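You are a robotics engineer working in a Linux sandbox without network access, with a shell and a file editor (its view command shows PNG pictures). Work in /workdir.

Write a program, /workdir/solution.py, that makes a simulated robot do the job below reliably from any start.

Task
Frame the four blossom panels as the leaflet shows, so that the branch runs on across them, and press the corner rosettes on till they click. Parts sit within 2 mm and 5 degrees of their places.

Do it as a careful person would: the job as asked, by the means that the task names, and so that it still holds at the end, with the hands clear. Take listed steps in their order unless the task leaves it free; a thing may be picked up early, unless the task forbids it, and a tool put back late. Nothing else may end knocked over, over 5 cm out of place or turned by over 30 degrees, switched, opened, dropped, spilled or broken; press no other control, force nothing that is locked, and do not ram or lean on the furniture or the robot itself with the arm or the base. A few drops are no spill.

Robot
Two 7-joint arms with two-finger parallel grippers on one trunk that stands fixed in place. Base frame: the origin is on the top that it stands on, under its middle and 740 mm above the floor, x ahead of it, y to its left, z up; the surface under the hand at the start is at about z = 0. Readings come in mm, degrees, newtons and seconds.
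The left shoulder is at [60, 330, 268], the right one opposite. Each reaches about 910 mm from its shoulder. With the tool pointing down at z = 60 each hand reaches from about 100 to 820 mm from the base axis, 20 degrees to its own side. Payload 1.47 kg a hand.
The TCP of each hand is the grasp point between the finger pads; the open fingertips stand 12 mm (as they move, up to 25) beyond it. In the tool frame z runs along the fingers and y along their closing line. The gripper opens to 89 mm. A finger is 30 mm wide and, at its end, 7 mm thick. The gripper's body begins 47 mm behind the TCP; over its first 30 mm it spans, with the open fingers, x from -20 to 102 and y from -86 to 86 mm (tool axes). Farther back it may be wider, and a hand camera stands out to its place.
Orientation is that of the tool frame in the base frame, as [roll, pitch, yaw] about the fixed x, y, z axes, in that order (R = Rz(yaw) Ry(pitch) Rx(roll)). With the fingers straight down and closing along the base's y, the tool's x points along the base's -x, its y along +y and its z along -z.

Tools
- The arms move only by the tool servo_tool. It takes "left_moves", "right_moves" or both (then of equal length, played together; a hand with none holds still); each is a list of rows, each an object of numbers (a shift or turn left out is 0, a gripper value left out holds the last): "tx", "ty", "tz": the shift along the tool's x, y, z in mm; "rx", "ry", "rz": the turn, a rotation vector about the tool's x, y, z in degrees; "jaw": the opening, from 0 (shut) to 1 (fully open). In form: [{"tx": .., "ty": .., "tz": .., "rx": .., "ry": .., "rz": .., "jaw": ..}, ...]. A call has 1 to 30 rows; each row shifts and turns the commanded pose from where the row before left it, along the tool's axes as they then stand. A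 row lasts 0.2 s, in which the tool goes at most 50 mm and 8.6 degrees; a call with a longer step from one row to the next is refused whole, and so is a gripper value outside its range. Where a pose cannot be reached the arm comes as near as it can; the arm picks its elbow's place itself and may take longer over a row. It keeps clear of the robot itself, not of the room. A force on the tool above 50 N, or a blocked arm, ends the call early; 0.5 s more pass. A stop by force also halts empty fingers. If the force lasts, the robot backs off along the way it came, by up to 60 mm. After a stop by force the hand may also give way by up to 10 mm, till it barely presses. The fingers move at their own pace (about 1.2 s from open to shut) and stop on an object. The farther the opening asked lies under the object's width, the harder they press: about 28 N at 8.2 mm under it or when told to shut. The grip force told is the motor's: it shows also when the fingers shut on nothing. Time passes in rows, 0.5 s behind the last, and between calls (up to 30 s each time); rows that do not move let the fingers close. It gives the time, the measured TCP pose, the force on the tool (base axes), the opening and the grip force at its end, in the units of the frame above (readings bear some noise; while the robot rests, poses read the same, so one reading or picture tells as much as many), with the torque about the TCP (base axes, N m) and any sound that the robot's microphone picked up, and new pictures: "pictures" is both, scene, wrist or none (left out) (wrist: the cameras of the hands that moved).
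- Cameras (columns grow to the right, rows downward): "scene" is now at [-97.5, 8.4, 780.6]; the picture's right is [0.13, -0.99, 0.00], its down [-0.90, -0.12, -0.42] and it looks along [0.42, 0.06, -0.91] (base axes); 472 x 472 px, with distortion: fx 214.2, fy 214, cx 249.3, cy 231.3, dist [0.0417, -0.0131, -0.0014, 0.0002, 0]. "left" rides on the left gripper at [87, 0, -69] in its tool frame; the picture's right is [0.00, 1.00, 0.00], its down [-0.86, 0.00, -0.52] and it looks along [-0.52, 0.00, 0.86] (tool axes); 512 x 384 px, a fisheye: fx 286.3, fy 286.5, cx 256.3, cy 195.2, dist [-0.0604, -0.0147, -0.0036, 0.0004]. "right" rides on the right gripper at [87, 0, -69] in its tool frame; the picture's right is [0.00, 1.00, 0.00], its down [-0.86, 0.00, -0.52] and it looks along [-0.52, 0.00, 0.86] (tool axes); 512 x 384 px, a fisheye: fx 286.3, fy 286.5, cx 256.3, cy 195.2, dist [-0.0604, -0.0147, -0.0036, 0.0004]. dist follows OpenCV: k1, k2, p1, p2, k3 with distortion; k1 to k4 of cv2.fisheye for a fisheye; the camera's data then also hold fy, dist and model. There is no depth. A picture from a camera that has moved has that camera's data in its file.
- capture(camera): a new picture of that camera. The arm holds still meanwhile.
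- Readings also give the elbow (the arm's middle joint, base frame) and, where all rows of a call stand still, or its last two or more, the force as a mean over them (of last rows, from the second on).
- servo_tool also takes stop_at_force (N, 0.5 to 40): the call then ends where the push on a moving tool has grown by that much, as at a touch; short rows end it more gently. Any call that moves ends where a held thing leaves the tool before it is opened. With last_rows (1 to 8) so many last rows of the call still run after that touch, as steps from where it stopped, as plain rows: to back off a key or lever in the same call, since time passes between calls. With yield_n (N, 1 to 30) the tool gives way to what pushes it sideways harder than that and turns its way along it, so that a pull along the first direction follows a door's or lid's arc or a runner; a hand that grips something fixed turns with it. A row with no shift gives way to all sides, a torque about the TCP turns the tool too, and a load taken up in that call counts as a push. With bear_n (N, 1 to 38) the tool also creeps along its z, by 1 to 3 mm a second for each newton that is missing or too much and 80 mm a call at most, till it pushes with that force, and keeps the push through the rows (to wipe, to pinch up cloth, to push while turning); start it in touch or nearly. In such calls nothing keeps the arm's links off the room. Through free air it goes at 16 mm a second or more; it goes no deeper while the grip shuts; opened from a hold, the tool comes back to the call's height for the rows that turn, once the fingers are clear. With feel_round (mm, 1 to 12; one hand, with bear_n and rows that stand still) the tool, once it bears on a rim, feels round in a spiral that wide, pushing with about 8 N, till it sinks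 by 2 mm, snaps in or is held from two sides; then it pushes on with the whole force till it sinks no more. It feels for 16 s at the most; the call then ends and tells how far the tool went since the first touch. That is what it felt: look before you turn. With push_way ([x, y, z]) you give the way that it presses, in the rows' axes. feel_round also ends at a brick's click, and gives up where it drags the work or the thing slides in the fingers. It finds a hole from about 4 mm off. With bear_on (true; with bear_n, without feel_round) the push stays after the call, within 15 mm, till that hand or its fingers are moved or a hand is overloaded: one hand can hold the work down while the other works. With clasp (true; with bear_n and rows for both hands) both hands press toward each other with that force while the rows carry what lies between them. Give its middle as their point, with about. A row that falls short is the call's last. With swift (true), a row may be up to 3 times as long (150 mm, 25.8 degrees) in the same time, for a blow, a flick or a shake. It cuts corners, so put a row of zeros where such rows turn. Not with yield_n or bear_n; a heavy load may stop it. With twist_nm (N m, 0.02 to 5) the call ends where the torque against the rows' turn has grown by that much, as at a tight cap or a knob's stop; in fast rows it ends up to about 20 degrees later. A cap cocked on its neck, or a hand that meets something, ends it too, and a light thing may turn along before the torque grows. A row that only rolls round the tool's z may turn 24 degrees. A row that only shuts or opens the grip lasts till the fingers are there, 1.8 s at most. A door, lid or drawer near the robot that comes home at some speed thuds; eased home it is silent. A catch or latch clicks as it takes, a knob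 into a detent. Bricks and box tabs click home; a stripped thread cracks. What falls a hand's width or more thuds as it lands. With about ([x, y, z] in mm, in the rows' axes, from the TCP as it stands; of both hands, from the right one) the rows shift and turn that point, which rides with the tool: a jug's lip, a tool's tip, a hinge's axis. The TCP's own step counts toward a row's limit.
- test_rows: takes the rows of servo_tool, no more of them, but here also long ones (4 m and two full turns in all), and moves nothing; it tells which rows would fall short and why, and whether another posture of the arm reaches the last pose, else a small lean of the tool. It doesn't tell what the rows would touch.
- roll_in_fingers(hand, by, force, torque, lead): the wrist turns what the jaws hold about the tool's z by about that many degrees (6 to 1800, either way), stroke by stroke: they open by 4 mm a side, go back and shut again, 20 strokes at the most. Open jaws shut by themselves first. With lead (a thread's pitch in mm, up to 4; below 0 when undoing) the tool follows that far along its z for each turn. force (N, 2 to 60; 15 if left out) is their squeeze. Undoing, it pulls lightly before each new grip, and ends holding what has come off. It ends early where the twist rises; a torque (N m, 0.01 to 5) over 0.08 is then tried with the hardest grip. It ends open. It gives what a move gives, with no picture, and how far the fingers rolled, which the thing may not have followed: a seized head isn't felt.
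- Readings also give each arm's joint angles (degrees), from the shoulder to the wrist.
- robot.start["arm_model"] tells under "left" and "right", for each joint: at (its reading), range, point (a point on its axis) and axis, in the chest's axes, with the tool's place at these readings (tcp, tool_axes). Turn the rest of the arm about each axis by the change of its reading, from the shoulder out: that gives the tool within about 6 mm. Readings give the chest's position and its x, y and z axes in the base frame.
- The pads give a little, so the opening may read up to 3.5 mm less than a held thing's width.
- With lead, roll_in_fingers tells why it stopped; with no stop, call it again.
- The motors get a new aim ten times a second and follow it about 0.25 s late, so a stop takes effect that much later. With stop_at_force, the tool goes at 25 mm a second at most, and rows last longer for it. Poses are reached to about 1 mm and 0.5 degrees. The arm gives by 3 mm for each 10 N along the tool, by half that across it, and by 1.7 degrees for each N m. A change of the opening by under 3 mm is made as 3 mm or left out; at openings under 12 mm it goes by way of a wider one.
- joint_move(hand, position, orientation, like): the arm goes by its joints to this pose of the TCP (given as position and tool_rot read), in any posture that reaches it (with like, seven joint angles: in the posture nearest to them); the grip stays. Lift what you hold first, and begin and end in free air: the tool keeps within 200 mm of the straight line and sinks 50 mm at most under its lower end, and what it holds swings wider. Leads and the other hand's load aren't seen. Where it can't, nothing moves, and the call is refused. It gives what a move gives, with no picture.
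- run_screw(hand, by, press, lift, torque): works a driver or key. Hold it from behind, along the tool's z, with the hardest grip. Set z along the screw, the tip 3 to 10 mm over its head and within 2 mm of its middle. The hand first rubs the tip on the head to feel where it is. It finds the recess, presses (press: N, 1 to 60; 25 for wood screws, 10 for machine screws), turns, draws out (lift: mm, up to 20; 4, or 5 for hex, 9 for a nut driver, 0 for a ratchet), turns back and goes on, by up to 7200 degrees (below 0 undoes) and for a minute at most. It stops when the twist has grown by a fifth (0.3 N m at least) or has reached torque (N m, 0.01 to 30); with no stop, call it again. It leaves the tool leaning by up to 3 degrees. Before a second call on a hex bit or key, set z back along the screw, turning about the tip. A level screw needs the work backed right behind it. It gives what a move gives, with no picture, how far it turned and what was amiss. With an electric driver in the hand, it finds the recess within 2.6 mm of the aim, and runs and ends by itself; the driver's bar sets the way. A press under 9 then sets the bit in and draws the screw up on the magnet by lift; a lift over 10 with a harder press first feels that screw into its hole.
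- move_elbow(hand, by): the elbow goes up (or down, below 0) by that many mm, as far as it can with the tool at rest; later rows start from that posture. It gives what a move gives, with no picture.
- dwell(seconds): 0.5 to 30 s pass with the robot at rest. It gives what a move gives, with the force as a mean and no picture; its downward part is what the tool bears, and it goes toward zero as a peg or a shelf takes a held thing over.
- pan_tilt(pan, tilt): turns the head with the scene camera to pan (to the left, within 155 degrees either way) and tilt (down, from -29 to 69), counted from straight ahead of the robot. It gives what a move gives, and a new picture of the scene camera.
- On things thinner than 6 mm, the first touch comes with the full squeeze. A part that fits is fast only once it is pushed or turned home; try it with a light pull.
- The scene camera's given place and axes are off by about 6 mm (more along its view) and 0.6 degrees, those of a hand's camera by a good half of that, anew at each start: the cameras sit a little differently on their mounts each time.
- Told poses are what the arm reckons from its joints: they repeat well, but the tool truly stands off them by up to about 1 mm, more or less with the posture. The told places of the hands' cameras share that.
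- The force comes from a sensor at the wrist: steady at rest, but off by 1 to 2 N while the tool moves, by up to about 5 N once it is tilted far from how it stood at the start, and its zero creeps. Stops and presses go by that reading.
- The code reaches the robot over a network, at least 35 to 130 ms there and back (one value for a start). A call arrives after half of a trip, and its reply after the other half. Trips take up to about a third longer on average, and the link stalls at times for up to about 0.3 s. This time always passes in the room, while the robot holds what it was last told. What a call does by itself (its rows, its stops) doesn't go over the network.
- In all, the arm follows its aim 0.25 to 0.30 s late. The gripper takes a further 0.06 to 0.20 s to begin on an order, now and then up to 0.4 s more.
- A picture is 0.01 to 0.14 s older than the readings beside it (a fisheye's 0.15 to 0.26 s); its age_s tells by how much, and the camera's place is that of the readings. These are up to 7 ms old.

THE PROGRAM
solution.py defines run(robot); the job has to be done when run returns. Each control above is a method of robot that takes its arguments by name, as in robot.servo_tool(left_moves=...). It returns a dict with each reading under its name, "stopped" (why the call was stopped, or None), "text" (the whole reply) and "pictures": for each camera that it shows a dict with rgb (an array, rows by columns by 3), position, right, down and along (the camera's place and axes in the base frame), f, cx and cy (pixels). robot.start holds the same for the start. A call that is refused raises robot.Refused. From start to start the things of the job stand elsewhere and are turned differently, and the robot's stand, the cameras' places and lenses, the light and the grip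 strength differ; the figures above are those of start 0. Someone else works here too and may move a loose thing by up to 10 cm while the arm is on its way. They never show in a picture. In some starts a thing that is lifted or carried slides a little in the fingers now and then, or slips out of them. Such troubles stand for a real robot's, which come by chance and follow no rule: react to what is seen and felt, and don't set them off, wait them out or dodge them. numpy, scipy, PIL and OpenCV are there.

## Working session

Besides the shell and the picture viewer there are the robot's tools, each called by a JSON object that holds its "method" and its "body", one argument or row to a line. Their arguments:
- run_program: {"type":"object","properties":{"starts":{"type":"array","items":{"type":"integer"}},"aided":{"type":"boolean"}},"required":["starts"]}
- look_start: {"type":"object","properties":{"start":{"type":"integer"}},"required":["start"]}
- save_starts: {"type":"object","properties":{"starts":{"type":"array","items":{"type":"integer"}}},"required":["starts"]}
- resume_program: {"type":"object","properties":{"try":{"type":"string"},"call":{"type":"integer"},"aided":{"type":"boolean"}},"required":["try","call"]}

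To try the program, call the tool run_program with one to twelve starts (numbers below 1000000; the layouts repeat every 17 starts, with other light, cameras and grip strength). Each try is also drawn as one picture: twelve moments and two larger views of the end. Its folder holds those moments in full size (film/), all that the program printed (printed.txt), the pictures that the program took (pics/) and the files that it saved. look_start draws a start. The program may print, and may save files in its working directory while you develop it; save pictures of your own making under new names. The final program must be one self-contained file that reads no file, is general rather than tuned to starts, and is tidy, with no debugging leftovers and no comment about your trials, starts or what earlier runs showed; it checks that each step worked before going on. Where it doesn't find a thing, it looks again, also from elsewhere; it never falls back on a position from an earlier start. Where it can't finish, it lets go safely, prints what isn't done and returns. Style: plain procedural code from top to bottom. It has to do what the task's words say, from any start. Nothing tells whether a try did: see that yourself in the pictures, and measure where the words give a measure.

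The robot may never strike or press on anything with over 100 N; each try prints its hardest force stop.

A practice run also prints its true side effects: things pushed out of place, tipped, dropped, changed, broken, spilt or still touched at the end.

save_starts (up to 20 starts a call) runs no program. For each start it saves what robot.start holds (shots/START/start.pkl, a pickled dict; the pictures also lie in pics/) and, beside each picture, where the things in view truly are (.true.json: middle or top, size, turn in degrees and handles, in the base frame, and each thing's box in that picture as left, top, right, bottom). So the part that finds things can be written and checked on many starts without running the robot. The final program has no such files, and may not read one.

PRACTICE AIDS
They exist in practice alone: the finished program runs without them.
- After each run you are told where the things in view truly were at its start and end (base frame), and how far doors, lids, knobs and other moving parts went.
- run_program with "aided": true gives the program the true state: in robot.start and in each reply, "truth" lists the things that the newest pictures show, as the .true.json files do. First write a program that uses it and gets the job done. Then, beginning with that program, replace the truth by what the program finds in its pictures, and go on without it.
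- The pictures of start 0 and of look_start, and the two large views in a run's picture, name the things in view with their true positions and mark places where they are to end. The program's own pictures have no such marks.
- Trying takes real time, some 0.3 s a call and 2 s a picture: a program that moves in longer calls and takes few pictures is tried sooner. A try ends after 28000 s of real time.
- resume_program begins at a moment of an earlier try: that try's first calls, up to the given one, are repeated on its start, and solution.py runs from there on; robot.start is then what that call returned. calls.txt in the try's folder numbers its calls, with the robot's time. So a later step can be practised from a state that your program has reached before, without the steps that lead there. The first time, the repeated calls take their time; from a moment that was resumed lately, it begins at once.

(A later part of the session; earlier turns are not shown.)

View /workdir/dev/scene0.png

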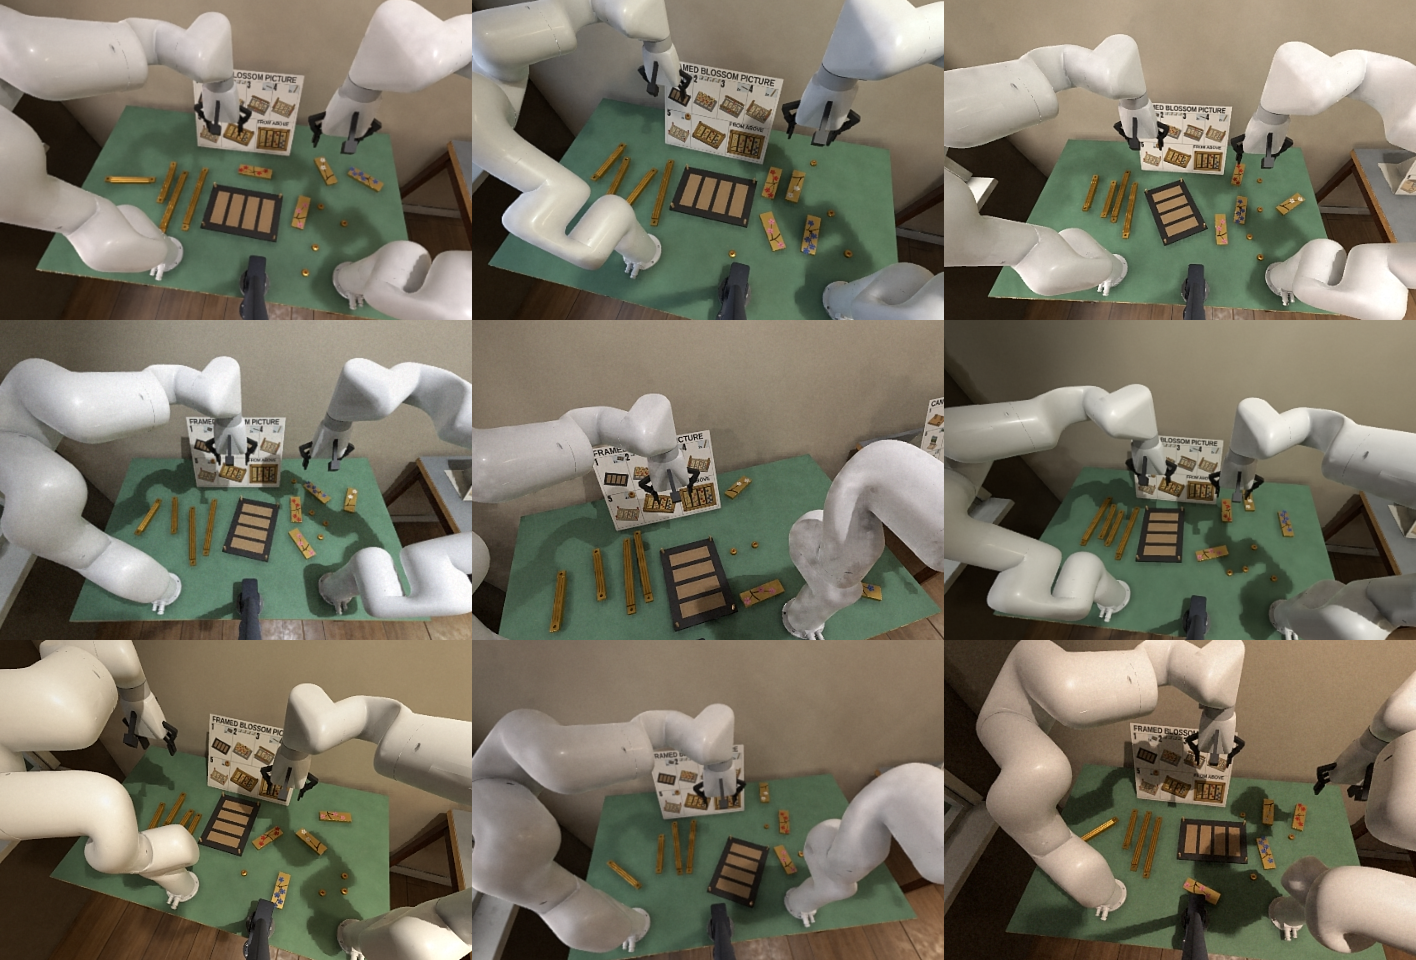

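View /workdir/dev/scene1.png

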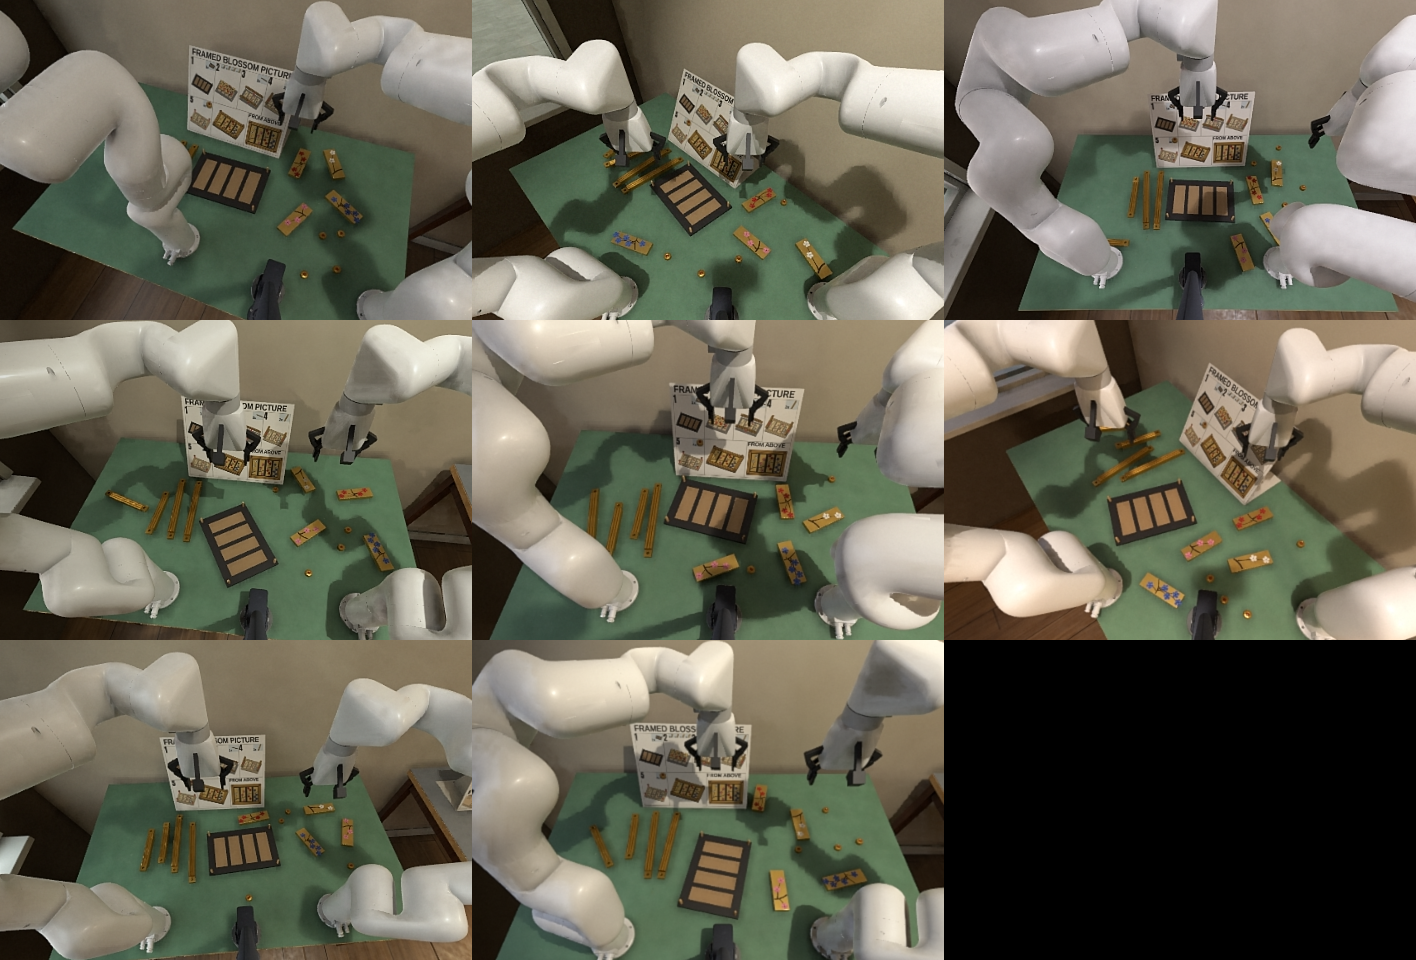

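```bash
cd /workdir; cat > dev/m2.py <<'E'
import pickle, json, numpy as np, cv2
ims=[]
for s,c in ((0,'left'),(0,'right'),(5,'left'),(11,'left')):
    d=pickle.load(open(f'shots/{s}/start.pkl','rb'))
    ims.append(cv2.resize(d['pictures'][c]['rgb'][::-1,::-1],None,fx=1.6,fy=1.6,interpolation=cv2.INTER_CUBIC))
cv2.imwrite('dev/a.png',np.vstack([np.hstack(ims[:2]),np.hstack(ims[2:])])[...,::-1])
E
python3 dev/m2.py
```

```text
(no output)
```

View /workdir/dev/a.png

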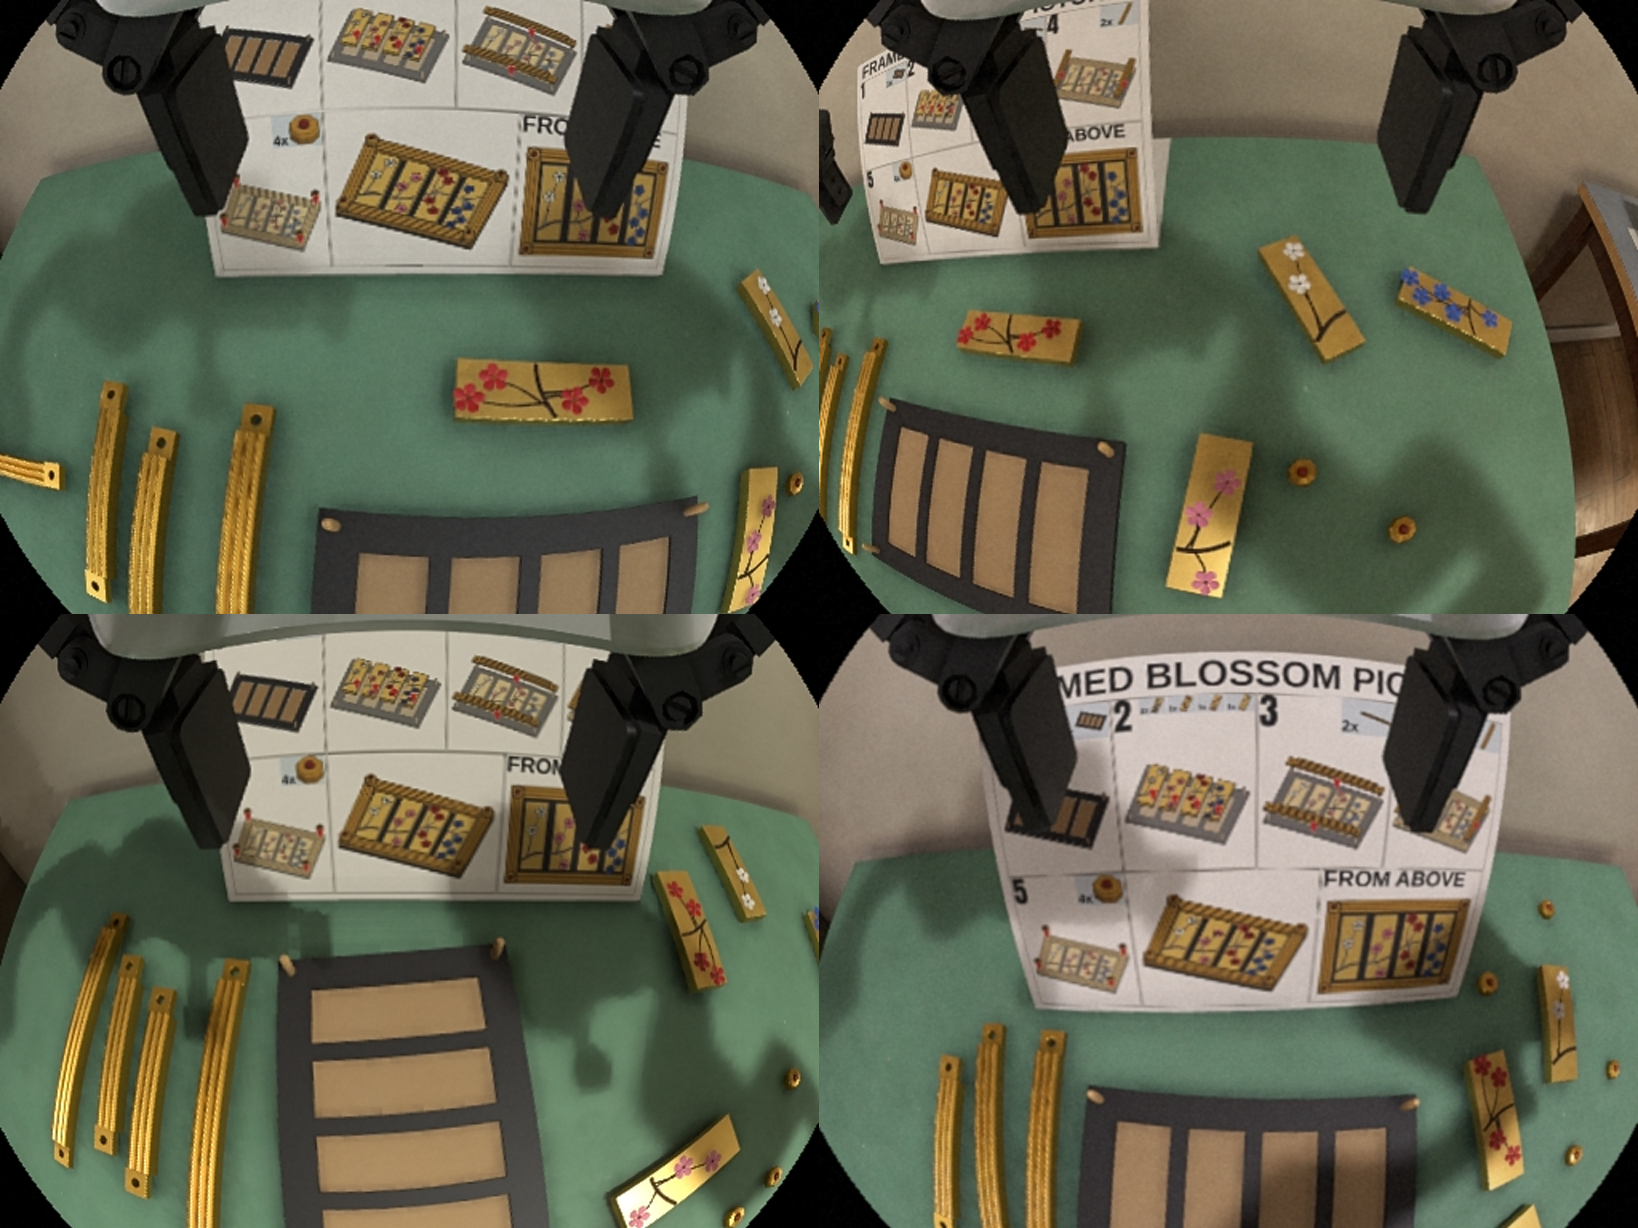

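```bash
cd /workdir; cat > dev/lib0.py <<'E'
import numpy as np, cv2, pickle
from scipy.spatial.transform import Rotation as Rot
S={}
def pose(h):
    r=S['r']; return np.array(r[h+'_position'],float), Rot.from_euler('xyz',r[h+'_tool_rot'],degrees=True).as_matrix()
def down(yaw=0,pitch=0):
    return Rot.from_euler('z',yaw,degrees=True).as_matrix()@Rot.from_euler('y',-pitch,degrees=True).as_matrix()@np.diag([-1.,1,-1])
def rows(p0,R0,p1,R1,step=40,ang=8):
    rv=Rot.from_matrix(R0.T@R1).as_rotvec(degrees=True)
    n=max(1,int(np.ceil(max(np.linalg.norm(p1-p0)/step,np.linalg.norm(rv)/ang))))
    out=[];R=R0
    for i in range(n):
        t=R.T@(p1-p0)/n; w=rv/n
        out.append(dict(tx=t[0],ty=t[1],tz=t[2],rx=w[0],ry=w[1],rz=w[2]))
        R=R@Rot.from_rotvec(w,degrees=True).as_matrix()
    return [{k:float(v) for k,v in r.items()} for r in out]
def go(h,p,R=None,jaw=None,step=40,show=False,**kw):
    p0,R0=pose(h); p=np.array(p,float)
    if R is None: R=R0
    rs=rows(p0,R0,p,R,step)
    if jaw is not None: rs[0]['jaw']=jaw
    for i in range(0,len(rs),30):
        S['r']=S['robot'].servo_tool(**{h+'_moves':rs[i:i+30]},**kw)
    r=S['r']
    print(h,'->',p.round(1),'got',r[h+'_position'],r[h+'_tool_rot'],'F',r[h+'_ft_force'],'gap',r[h+'_finger_gap'],'stop',r['stopped'],'t',r['clock'])
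    if show: print(r['text'])
    return r
def jaw(h,v,show=False):
    S['r']=r=S['robot'].servo_tool(**{h+'_moves':[{'jaw':v}]})
    print(h,'jaw',v,'gap',r[h+'_finger_gap'],'grip',r[h+'_grasp_force'],'F',r[h+'_ft_force'],r['stopped'])
    if show: print(r['text'])
    return r
PICS=[]
def snap(h,tag=''):
    r=S['robot'].capture(camera=h)
    p=dict(r['pictures'][h]); p['tag']=tag; p['cam']=h; p['truth']=r.get('truth'); p['r']={k:v for k,v in S['r'].items() if k!='pictures'}
    PICS.append(p); pickle.dump(PICS,open('pics.pkl','wb'))
    return r
E
cat dev/lib0.py > solution.py; cat >> solution.py <<'E'
def run(robot):
    S['robot']=robot; S['r']=robot.start
    print(robot.start.get('truth'))
    print([m for m in dir(robot) if not m.startswith('_')])
    go('left',[470,125,260],down(0,25),show=True); r=snap('left'); print(r.keys(), r['text'])
    go('left',[520,0,170],down(0,20)); snap('left')
    go('left',[520,120,170],down(0,20)); snap('left')
    go('left',[520,250,170],down(0,20)); snap('left')
    go('left',[580,230,290],down(0,25)); snap('left')
    go('left',[580,130,290],down(0,25)); snap('left')
    go('left',[580,20,290],down(0,25)); snap('left')
    go('left',[450,100,260],down(0,0))
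    go('left',[330,78,200],down(0,-20)); snap('left')
    go('left',[400,215,75],down(0,0)); snap('left')
    go('left',[450,290,60],down(0,0)); snap('left')
    go('left',[490,400,60],down(0,0)); snap('left')
    go('left',[350,400,120],down(0,0))
    go('left',[339,480,60],down(90,20)); snap('left')
    go('left',[400,400,200],down(0,0))
    go('right',[345,-226,45],down(0,0)); snap('right')
    go('right',[310,-148,90],down(0,0)); snap('right')
    go('right',[480,55,90],down(0,0)); snap('right')
    go('right',[480,-100,120],down(0,0))
    go('right',[520,-244,90],down(0,0)); snap('right')
    go('right',[500,-407,90],down(0,0)); snap('right')
    print(robot.test_rows(right_moves=[{'tz':-100},{'rz':170},{'rz':170}]))
E
```

```text
(no output)
```

{"method": "run_program", "body": {
  "starts": [0],
  "aided": true
}}

```text
start 0: the program ran to its end; ended at 43 s after 39 calls; force stops 0; side effects: none; picture: runs/003_start0/film.png
truly, at the start (base frame, mm): frame back board middle [266.0, 78.0, 20.0], turned -93.0 degrees; white blossom panel middle [507.0, -244.0, 9.0], turned -65.0 degrees; pink blossom panel middle [294.0, -148.0, 9.0], turned -101.0 degrees; red blossom panel middle [458.0, 55.0, 9.0], turned -4.0 degrees; blue blossom panel middle [487.0, -407.0, 9.0], turned 150.0 degrees; long gilt moulding middle [302.0, 278.0, 10.0], turned -3.0 degrees; short gilt moulding middle [351.0, 408.0, 10.0], turned 180.0 degrees; long gilt moulding middle [274.0, 360.0, 10.0], turned -3.0 degrees; short gilt moulding middle [339.0, 559.0, 10.0], turned 98.0 degrees; corner rosette middle [270.0, -314.0, 8.0], turned 31.0 degrees; corner rosette middle [63.0, -172.0, 8.0], turned -54.0 degrees; corner rosette middle [159.0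, -206.0, 8.0], turned -160.0 degrees; corner rosette middle [331.0, -226.0, 8.0], turned 110.0 degrees; leaflet middle [665.0, 125.0, 133.0], turned -89.0 degrees
truly, at the end (base frame, mm): frame back board middle [266.0, 78.0, 20.0], turned -93.0 degrees; white blossom panel middle [507.0, -244.0, 9.0], turned -65.0 degrees; pink blossom panel middle [294.0, -148.0, 9.0], turned -101.0 degrees; red blossom panel middle [458.0, 55.0, 9.0], turned -4.0 degrees; blue blossom panel middle [487.0, -407.0, 9.0], turned 150.0 degrees; long gilt moulding middle [302.0, 278.0, 10.0], turned -3.0 degrees; short gilt moulding middle [351.0, 408.0, 10.0], turned 180.0 degrees; long gilt moulding middle [274.0, 360.0, 10.0], turned -3.0 degrees; short gilt moulding middle [339.0, 559.0, 10.0], turned 98.0 degrees; corner rosette middle [270.0, -314.0, 8.0], turned 31.0 degrees; corner rosette middle [63.0, -172.0, 8.0], turned -54.0 degrees; corner rosette middle [159.0, -206.0, 8.0], turned -160.0 degrees; corner rosette middle [331.0, -226.0, 8.0], turned 110.0 degrees; leaflet middle [665.0, 125.0, 133.0], turned -89.0 degrees
 0.3] gap 88.8 stop None t 37.8
right -> [ 480. -100.  120.] got [480.2, -100.8, 119.8] [179.9, 0.2, -179.7] F [-0.2, -0.2, -0.2] gap 88.8 stop None t 39.4
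right -> [ 520. -244.   90.] got [519.9, -243.8, 90.4] [-179.9, 0.0, 179.9] F [0.0, -1.0, 0.7] gap 88.8 stop None t 40.9
right -> [ 500. -407.   90.] got [500.5, -406.4, 90.4] [180.0, 0.1, 180.0] F [0.1, 0.2, 0.4] gap 88.8 stop None t 42.7
{'stopped': None, 'text': 'every row is in reach', 'every row is in reach': '', 'truth': [{'name': 'frame back board', 'centre': [266.0, 78.0, 20.0], 'size': [292.0, 200.0, 40.0], 'yaw': -93.0, 'tilt': 0, 'foot_top_z': [0.0, 40.0]}, {'name': 'white blossom panel', 'centre': [507.0, -244.0, 9.0], 'size': [46.0, 140.0, 19.0], 'yaw': -65.0, 'tilt': 0, 'foot_top_z': [0.0, 19.0]}, {'name': 'pink blossom panel', 'centre': [294.0, -148.0, 9.0], 'size': [46.0, 140.0, 19.0], 'yaw': -101.0, 'tilt': 0, 'foot_top_z': [0.0, 19.0]}, {'name': 'red blossom panel', 'centre': [458.0, 55.0, 9.0], 'size': [46.0, 141.0, 19.0], 'yaw': -4.0, 'tilt': 0, 'foot_top_z': [0.0, 19.0]}, {'name': 'blue blossom panel', 'centre': [487.0, -407.0, 9.0], 'size': [46.0, 145.0, 19.0], 'yaw': 150.0, 'tilt': 0, 'foot_top_z': [0.0, 19.0]}, {'name': 'long gilt moulding', 'centre': [302.0, 278.0, 10.0], 'size': [292.0, 24.0, 20.0], 'yaw': -3.0, 'tilt': 0, 'foot_top_z': [0.0, 20.0]}, {'name': 'short gilt moulding', 'centre': [351.0, 408.0, 10.0], 'size': [200.0, 24.0, 20.0], 'yaw': 180.0, 'tilt': 0, 'foot_top_z': [0.0, 20.0]}, {'name': 'long gilt moulding', 'centre': [274.0, 360.0, 10.0], 'size': [292.0, 24.0, 20.0], 'yaw': -3.0, 'tilt': 0, 'foot_top_z': [0.0, 20.0]}, {'name': 'short gilt moulding', 'centre': [339.0, 559.0, 10.0], 'size': [200.0, 24.0, 20.0], 'yaw': 98.0, 'tilt': 0, 'foot_top_z': [0.0, 20.0]}, {'name': 'corner rosette', 'centre': [270.0, -314.0, 8.0], 'size': [26.0, 26.0, 15.0], 'yaw': 31.0, 'tilt': 0, 'foot_top_z': [0.0, 15.0]}, {'name': 'corner rosette', 'centre':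 [63.0, -172.0, 8.0], 'size': [26.0, 26.0, 15.0], 'yaw': -54.0, 'tilt': 0, 'foot_top_z': [0.0, 15.0]}, {'name': 'corner rosette', 'centre': [159.0, -206.0, 8.0], 'size': [26.0, 26.0, 15.0], 'yaw': -160.0, 'tilt': 0, 'foot_top_z': [0.0, 15.0]}, {'name': 'corner rosette', 'centre': [331.0, -226.0, 8.0], 'size': [26.0, 26.0, 15.0], 'yaw': 110.0, 'tilt': 0, 'foot_top_z': [0.0, 15.0]}, {'name': 'leaflet', 'centre': [665.0, 125.0, 133.0], 'size': [420.0, 193.0, 265.0], 'yaw': -89.0, 'tilt': 0, 'foot_top_z': [0.0, 265.0]}], 'pictures': {}}
```

```bash
cd /workdir; ls runs/003_start0 runs/003_start0/pics; cut -c1-400 runs/003_start0/printed.txt | head -70; head -20 runs/003_start0/calls.txt | cut -c1-200; cat > dev/mont.py <<'E'
import pickle, sys, numpy as np, cv2
def mont(ims,out,cols=2,sc=1.6,flip=True):
    ims=[cv2.resize(i[::-1,::-1] if flip else i,None,fx=sc,fy=sc,interpolation=cv2.INTER_CUBIC) for i in ims]
    while len(ims)%cols: ims.append(ims[0]*0)
    cv2.imwrite(out,np.vstack([np.hstack(ims[i:i+cols]) for i in range(0,len(ims),cols)])[...,::-1])
if __name__=='__main__':
    P=pickle.load(open(sys.argv[1]+'/pics.pkl','rb'))
    idx=eval(sys.argv[2])
    mont([P[i]['rgb'] for i in idx],sys.argv[3],int(sys.argv[4]) if len(sys.argv)>4 else 2,float(sys.argv[5]) if len(sys.argv)>5 else 1.6)
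E
python3 dev/mont.py runs/003_start0 "[1,2,3,4,5,6]" dev/a.png 2 1.5
```

```text
runs/003_start0:
calls.txt
film
film.png
pics
pics.pkl
printed.txt
solution.py

runs/003_start0/pics:
000_left.json
000_left.png
000_right.json
000_right.png
000_scene.json
000_scene.png
002_left.json
002_left.png
004_left.json
004_left.png
007_left.json
007_left.png
009_left.json
009_left.png
011_left.json
011_left.png
013_left.json
013_left.png
016_left.json
016_left.png
019_left.json
019_left.png
022_left.json
022_left.png
024_left.json
024_left.png
026_left.json
026_left.png
030_left.json
030_left.png
034_right.json
034_right.png
036_right.json
036_right.png
039_right.json
039_right.png
042_right.json
042_right.png
044_right.json
044_right.png
[{'name': 'frame back board', 'centre': [266.0, 78.0, 20.0], 'size': [292.0, 200.0, 40.0], 'yaw': -93.0, 'tilt': 0, 'foot_top_z': [0.0, 40.0]}, {'name': 'white blossom panel', 'centre': [507.0, -244.0, 9.0], 'size': [46.0, 140.0, 19.0], 'yaw': -65.0, 'tilt': 0, 'foot_top_z': [0.0, 19.0]}, {'name': 'pink blossom panel', 'centre': [294.0, -148.0, 9.0], 'size': [46.0, 140.0, 19.0], 'yaw': -101.0, 'ti
['Refused', 'start']
left -> [470. 125. 260.] got [469.6, 124.5, 260.7] [-179.9, 25.0, -179.9] F [-0.4, -0.9, -0.7] gap 88.8 stop None t 1.4
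clock: 1.4
left_position: [469.6, 124.5, 260.7]
left_tool_rot: [-179.9, 25.0, -179.9]
left_ft_force: [-0.4, -0.9, -0.7]
left_wrist_torque: [0.11, -0.11, 0.05]
left_finger_gap: 88.8
left_grasp_force: 0.0
left_joint angles: [36.6, -17.5, -5.4, 137.0, -22.1, 40.8, -134.4]
left_elbow: [31.9, 357.0, 562.9]
right_position: [357.2, -161.1, 325.8]
right_tool_rot: [180.0, -0.1, 179.9]
right_ft_force: [0.0, -0.1, 0.0]
right_wrist_torque: [0.01, -0.01, 0.0]
right_finger_gap: 88.8
right_grasp_force: 0.0
right_joint angles: [60.1, -29.7, -23.4, 126.0, -11.4, 81.8, -138.8]
right_elbow: [27.0, -430.1, 546.1]
left joints allow a turn about the tool's z of: [50.0, -360.0]
chest position: [0.0, 0.0, 268.0]
chest axes: [[1.0, 0.0, 0.0], [0.0, 1.0, 0.0], [0.0, 0.0, 1.0]]
head pan, tilt: [7.6, 65.1]
dict_keys(['stopped', 'text', 'taken', 'truth', 'pictures']) taken
left -> [520.   0. 170.] got [520.3, 1.7, 170.1] [179.9, 20.2, 179.7] F [-0.4, -0.3, -1.0] gap 88.8 stop None t 4.1
left -> [520. 120. 170.] got [520.0, 117.6, 169.1] [179.8, 19.8, 180.0] F [-0.3, -0.4, -0.9] gap 88.8 stop None t 6.3
left -> [520. 250. 170.] got [519.4, 250.4, 169.5] [-179.7, 19.8, -179.7] F [-0.3, -0.6, -0.9] gap 88.8 stop None t 8.0
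left -> [580. 230. 290.] got [580.1, 229.1, 289.7] [179.6, 25.0, 179.9] F [-0.1, -0.6, -0.8] gap 88.8 stop None t 9.6
left -> [580. 130. 290.] got [579.8, 130.6, 290.6] [-179.9, 25.2, 179.9] F [-0.5, -0.4, -1.4] gap 88.8 stop None t 11.1
left -> [580.  20. 290.] got [579.3, 19.5, 290.8] [-179.9, 25.1, 179.9] F [-0.3, -0.4, -1.0] gap 88.8 stop None t 12.7
left -> [450. 100. 260.] got [449.9, 100.1, 260.1] [-179.6, 0.2, 180.0] F [-0.6, -0.2, 0.2] gap 88.8 stop None t 14.4
left -> [330.  78. 200.] got [330.0, 78.8, 200.5] [179.7, -20.1, -179.7] F [-0.1, 0.6, 1.0] gap 88.8 stop None t 16.6
left -> [400. 215.  75.] got [399.4, 215.4, 74.6] [-180.0, -0.3, -180.0] F [0.2, -0.2, 0.1] gap 88.8 stop None t 18.5
left -> [450. 290.  60.] got [449.8, 289.0, 60.4] [179.9, 0.2, 179.9] F [-0.4, -0.1, -0.2] gap 88.8 stop None t 20.7
left -> [490. 400.  60.] got [490.3, 400.8, 59.5] [-179.9, -0.2, -179.8] F [0.4, -0.3, -0.4] gap 88.8 stop None t 22.6
left -> [350. 400. 120.] got [349.4, 399.9, 119.9] [-180.0, 0.4, 179.7] F [-0.1, -0.5, -0.3] gap 88.8 stop None t 24.3
left -> [339. 480.  60.] got [339.1, 479.9, 60.3] [179.7, 20.0, -89.7] F [-0.4, 0.4, 0.1] gap 88.8 stop None t 27.4
left -> [400. 400. 200.] got [398.8, 400.4, 199.9] [179.8, 0.0, 180.0] F [0.1, -0.3, -0.1] gap 88.8 stop None t 31.5
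right -> [ 345. -226.   45.] got [345.1, -225.8, 44.8] [180.0, -0.1, 179.9] F [0.3, -0.1, 0.2] gap 88.8 stop None t 33.8
right -> [ 310. -148.   90.] got [309.6, -148.5, 90.2] [-179.9, 0.1, 179.9] F [-0.1, -0.3, 0.3] gap 88.8 stop None t 35.3
right -> [480.  55.  90.] got [479.6, 56.2, 90.2] [-179.9, -0.1, 179.9] F [0.3, -0.1, 0.3] gap 88.8 stop None t 37.8
right -> [ 480. -100.  120.] got [480.2, -100.8, 119.8] [179.9, 0.2, -179.7] F [-0.2, -0.2, -0.2] gap 88.8 stop None t 39.4
right -> [ 520. -244.   90.] got [519.9, -243.8, 90.4] [-179.9, 0.0, 179.9] F [0.0, -1.0, 0.7] gap 88.8 stop None t 40.9
right -> [ 500. -407.   90.] got [500.5, -406.4, 90.4] [180.0, 0.1, 180.0] F [0.1, 0.2, 0.4] gap 88.8 stop None t 42.7
{'stopped': None, 'text': 'every row is in reach', 'every row is in reach': '', 'truth': [{'name': 'frame back board', 'centre': [266.0, 78.0, 20.0], 'size': [292.0, 200.0, 40.0], 'yaw': -93.0, 'tilt': 0, 'foot_top_z': [0.0, 40.0]}, {'name': 'white blossom panel', 'centre': [507.0, -244.0, 9.0], 'size': [46.0, 140.0, 19.0], 'yaw': -65.0, 'tilt': 0, 'foot_top_z': [0.0, 19.0]}, {'name': 'pink blosso
1 1.4 s servo_tool
2 1.6 s capture
3 4.1 s servo_tool
4 4.2 s capture
5 6.3 s servo_tool
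6 6.5 s capture
7 8.0 s servo_tool
8 8.1 s capture
9 9.6 s servo_tool
10 9.8 s capture
11 11.1 s servo_tool
12 11.3 s capture
13 12.7 s servo_tool
14 12.9 s capture
15 14.4 s servo_tool
16 16.6 s servo_tool
17 16.8 s capture
18 18.5 s servo_tool
19 18.6 s capture
20 20.7 s servo_tool
```

View /workdir/dev/a.png

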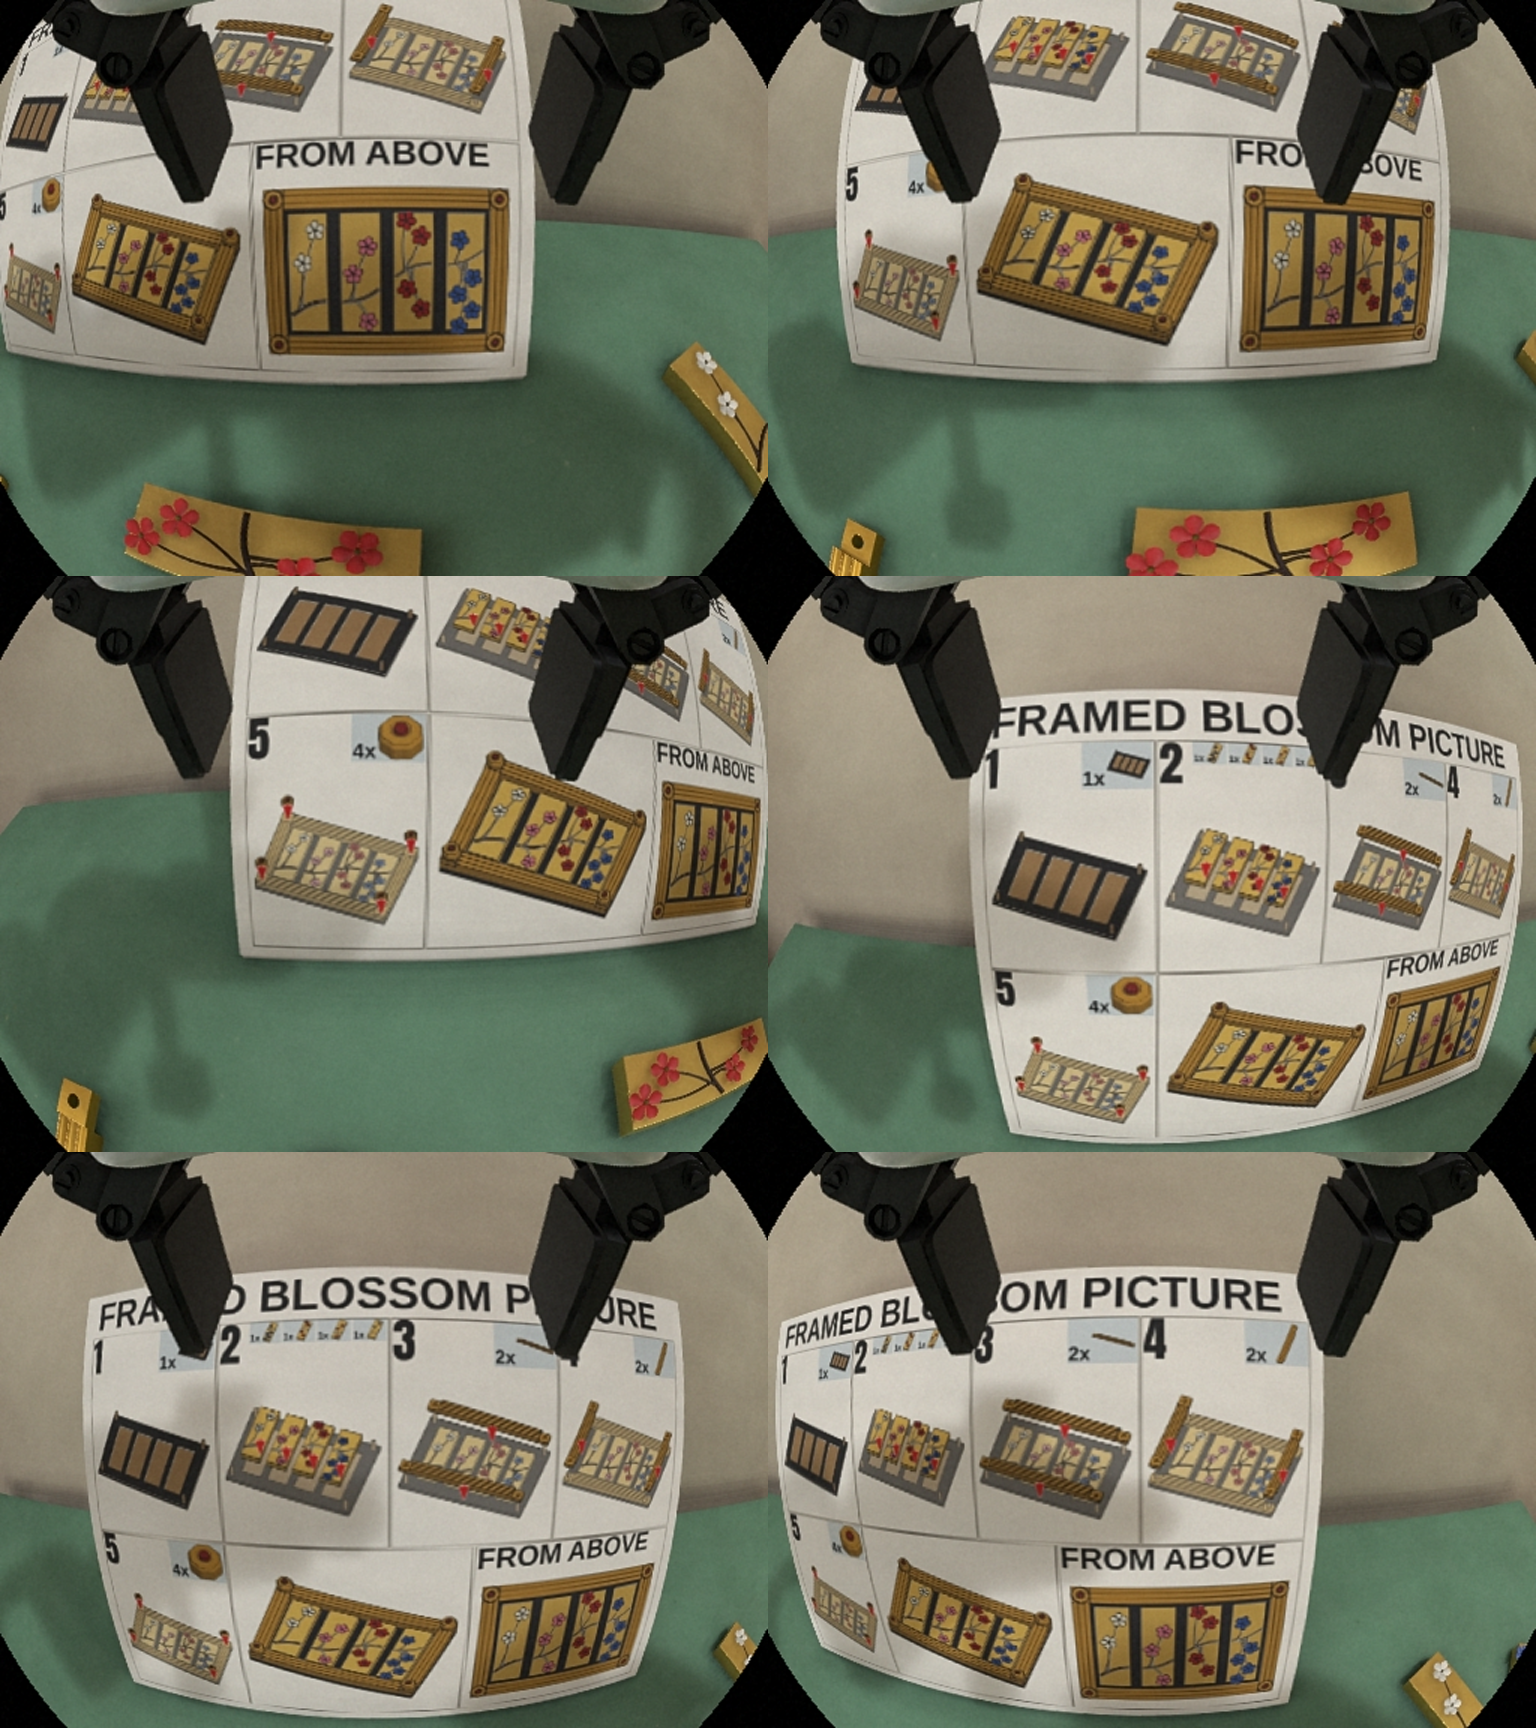

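```bash
cd /workdir; python3 dev/mont.py runs/003_start0 "[7,8,9,10,11,12]" dev/a.png 2 1.6;  python3 dev/mont.py runs/003_start0 "[13,14,15,16]" dev/b.png 2 1.5
```

```text
(no output)
```

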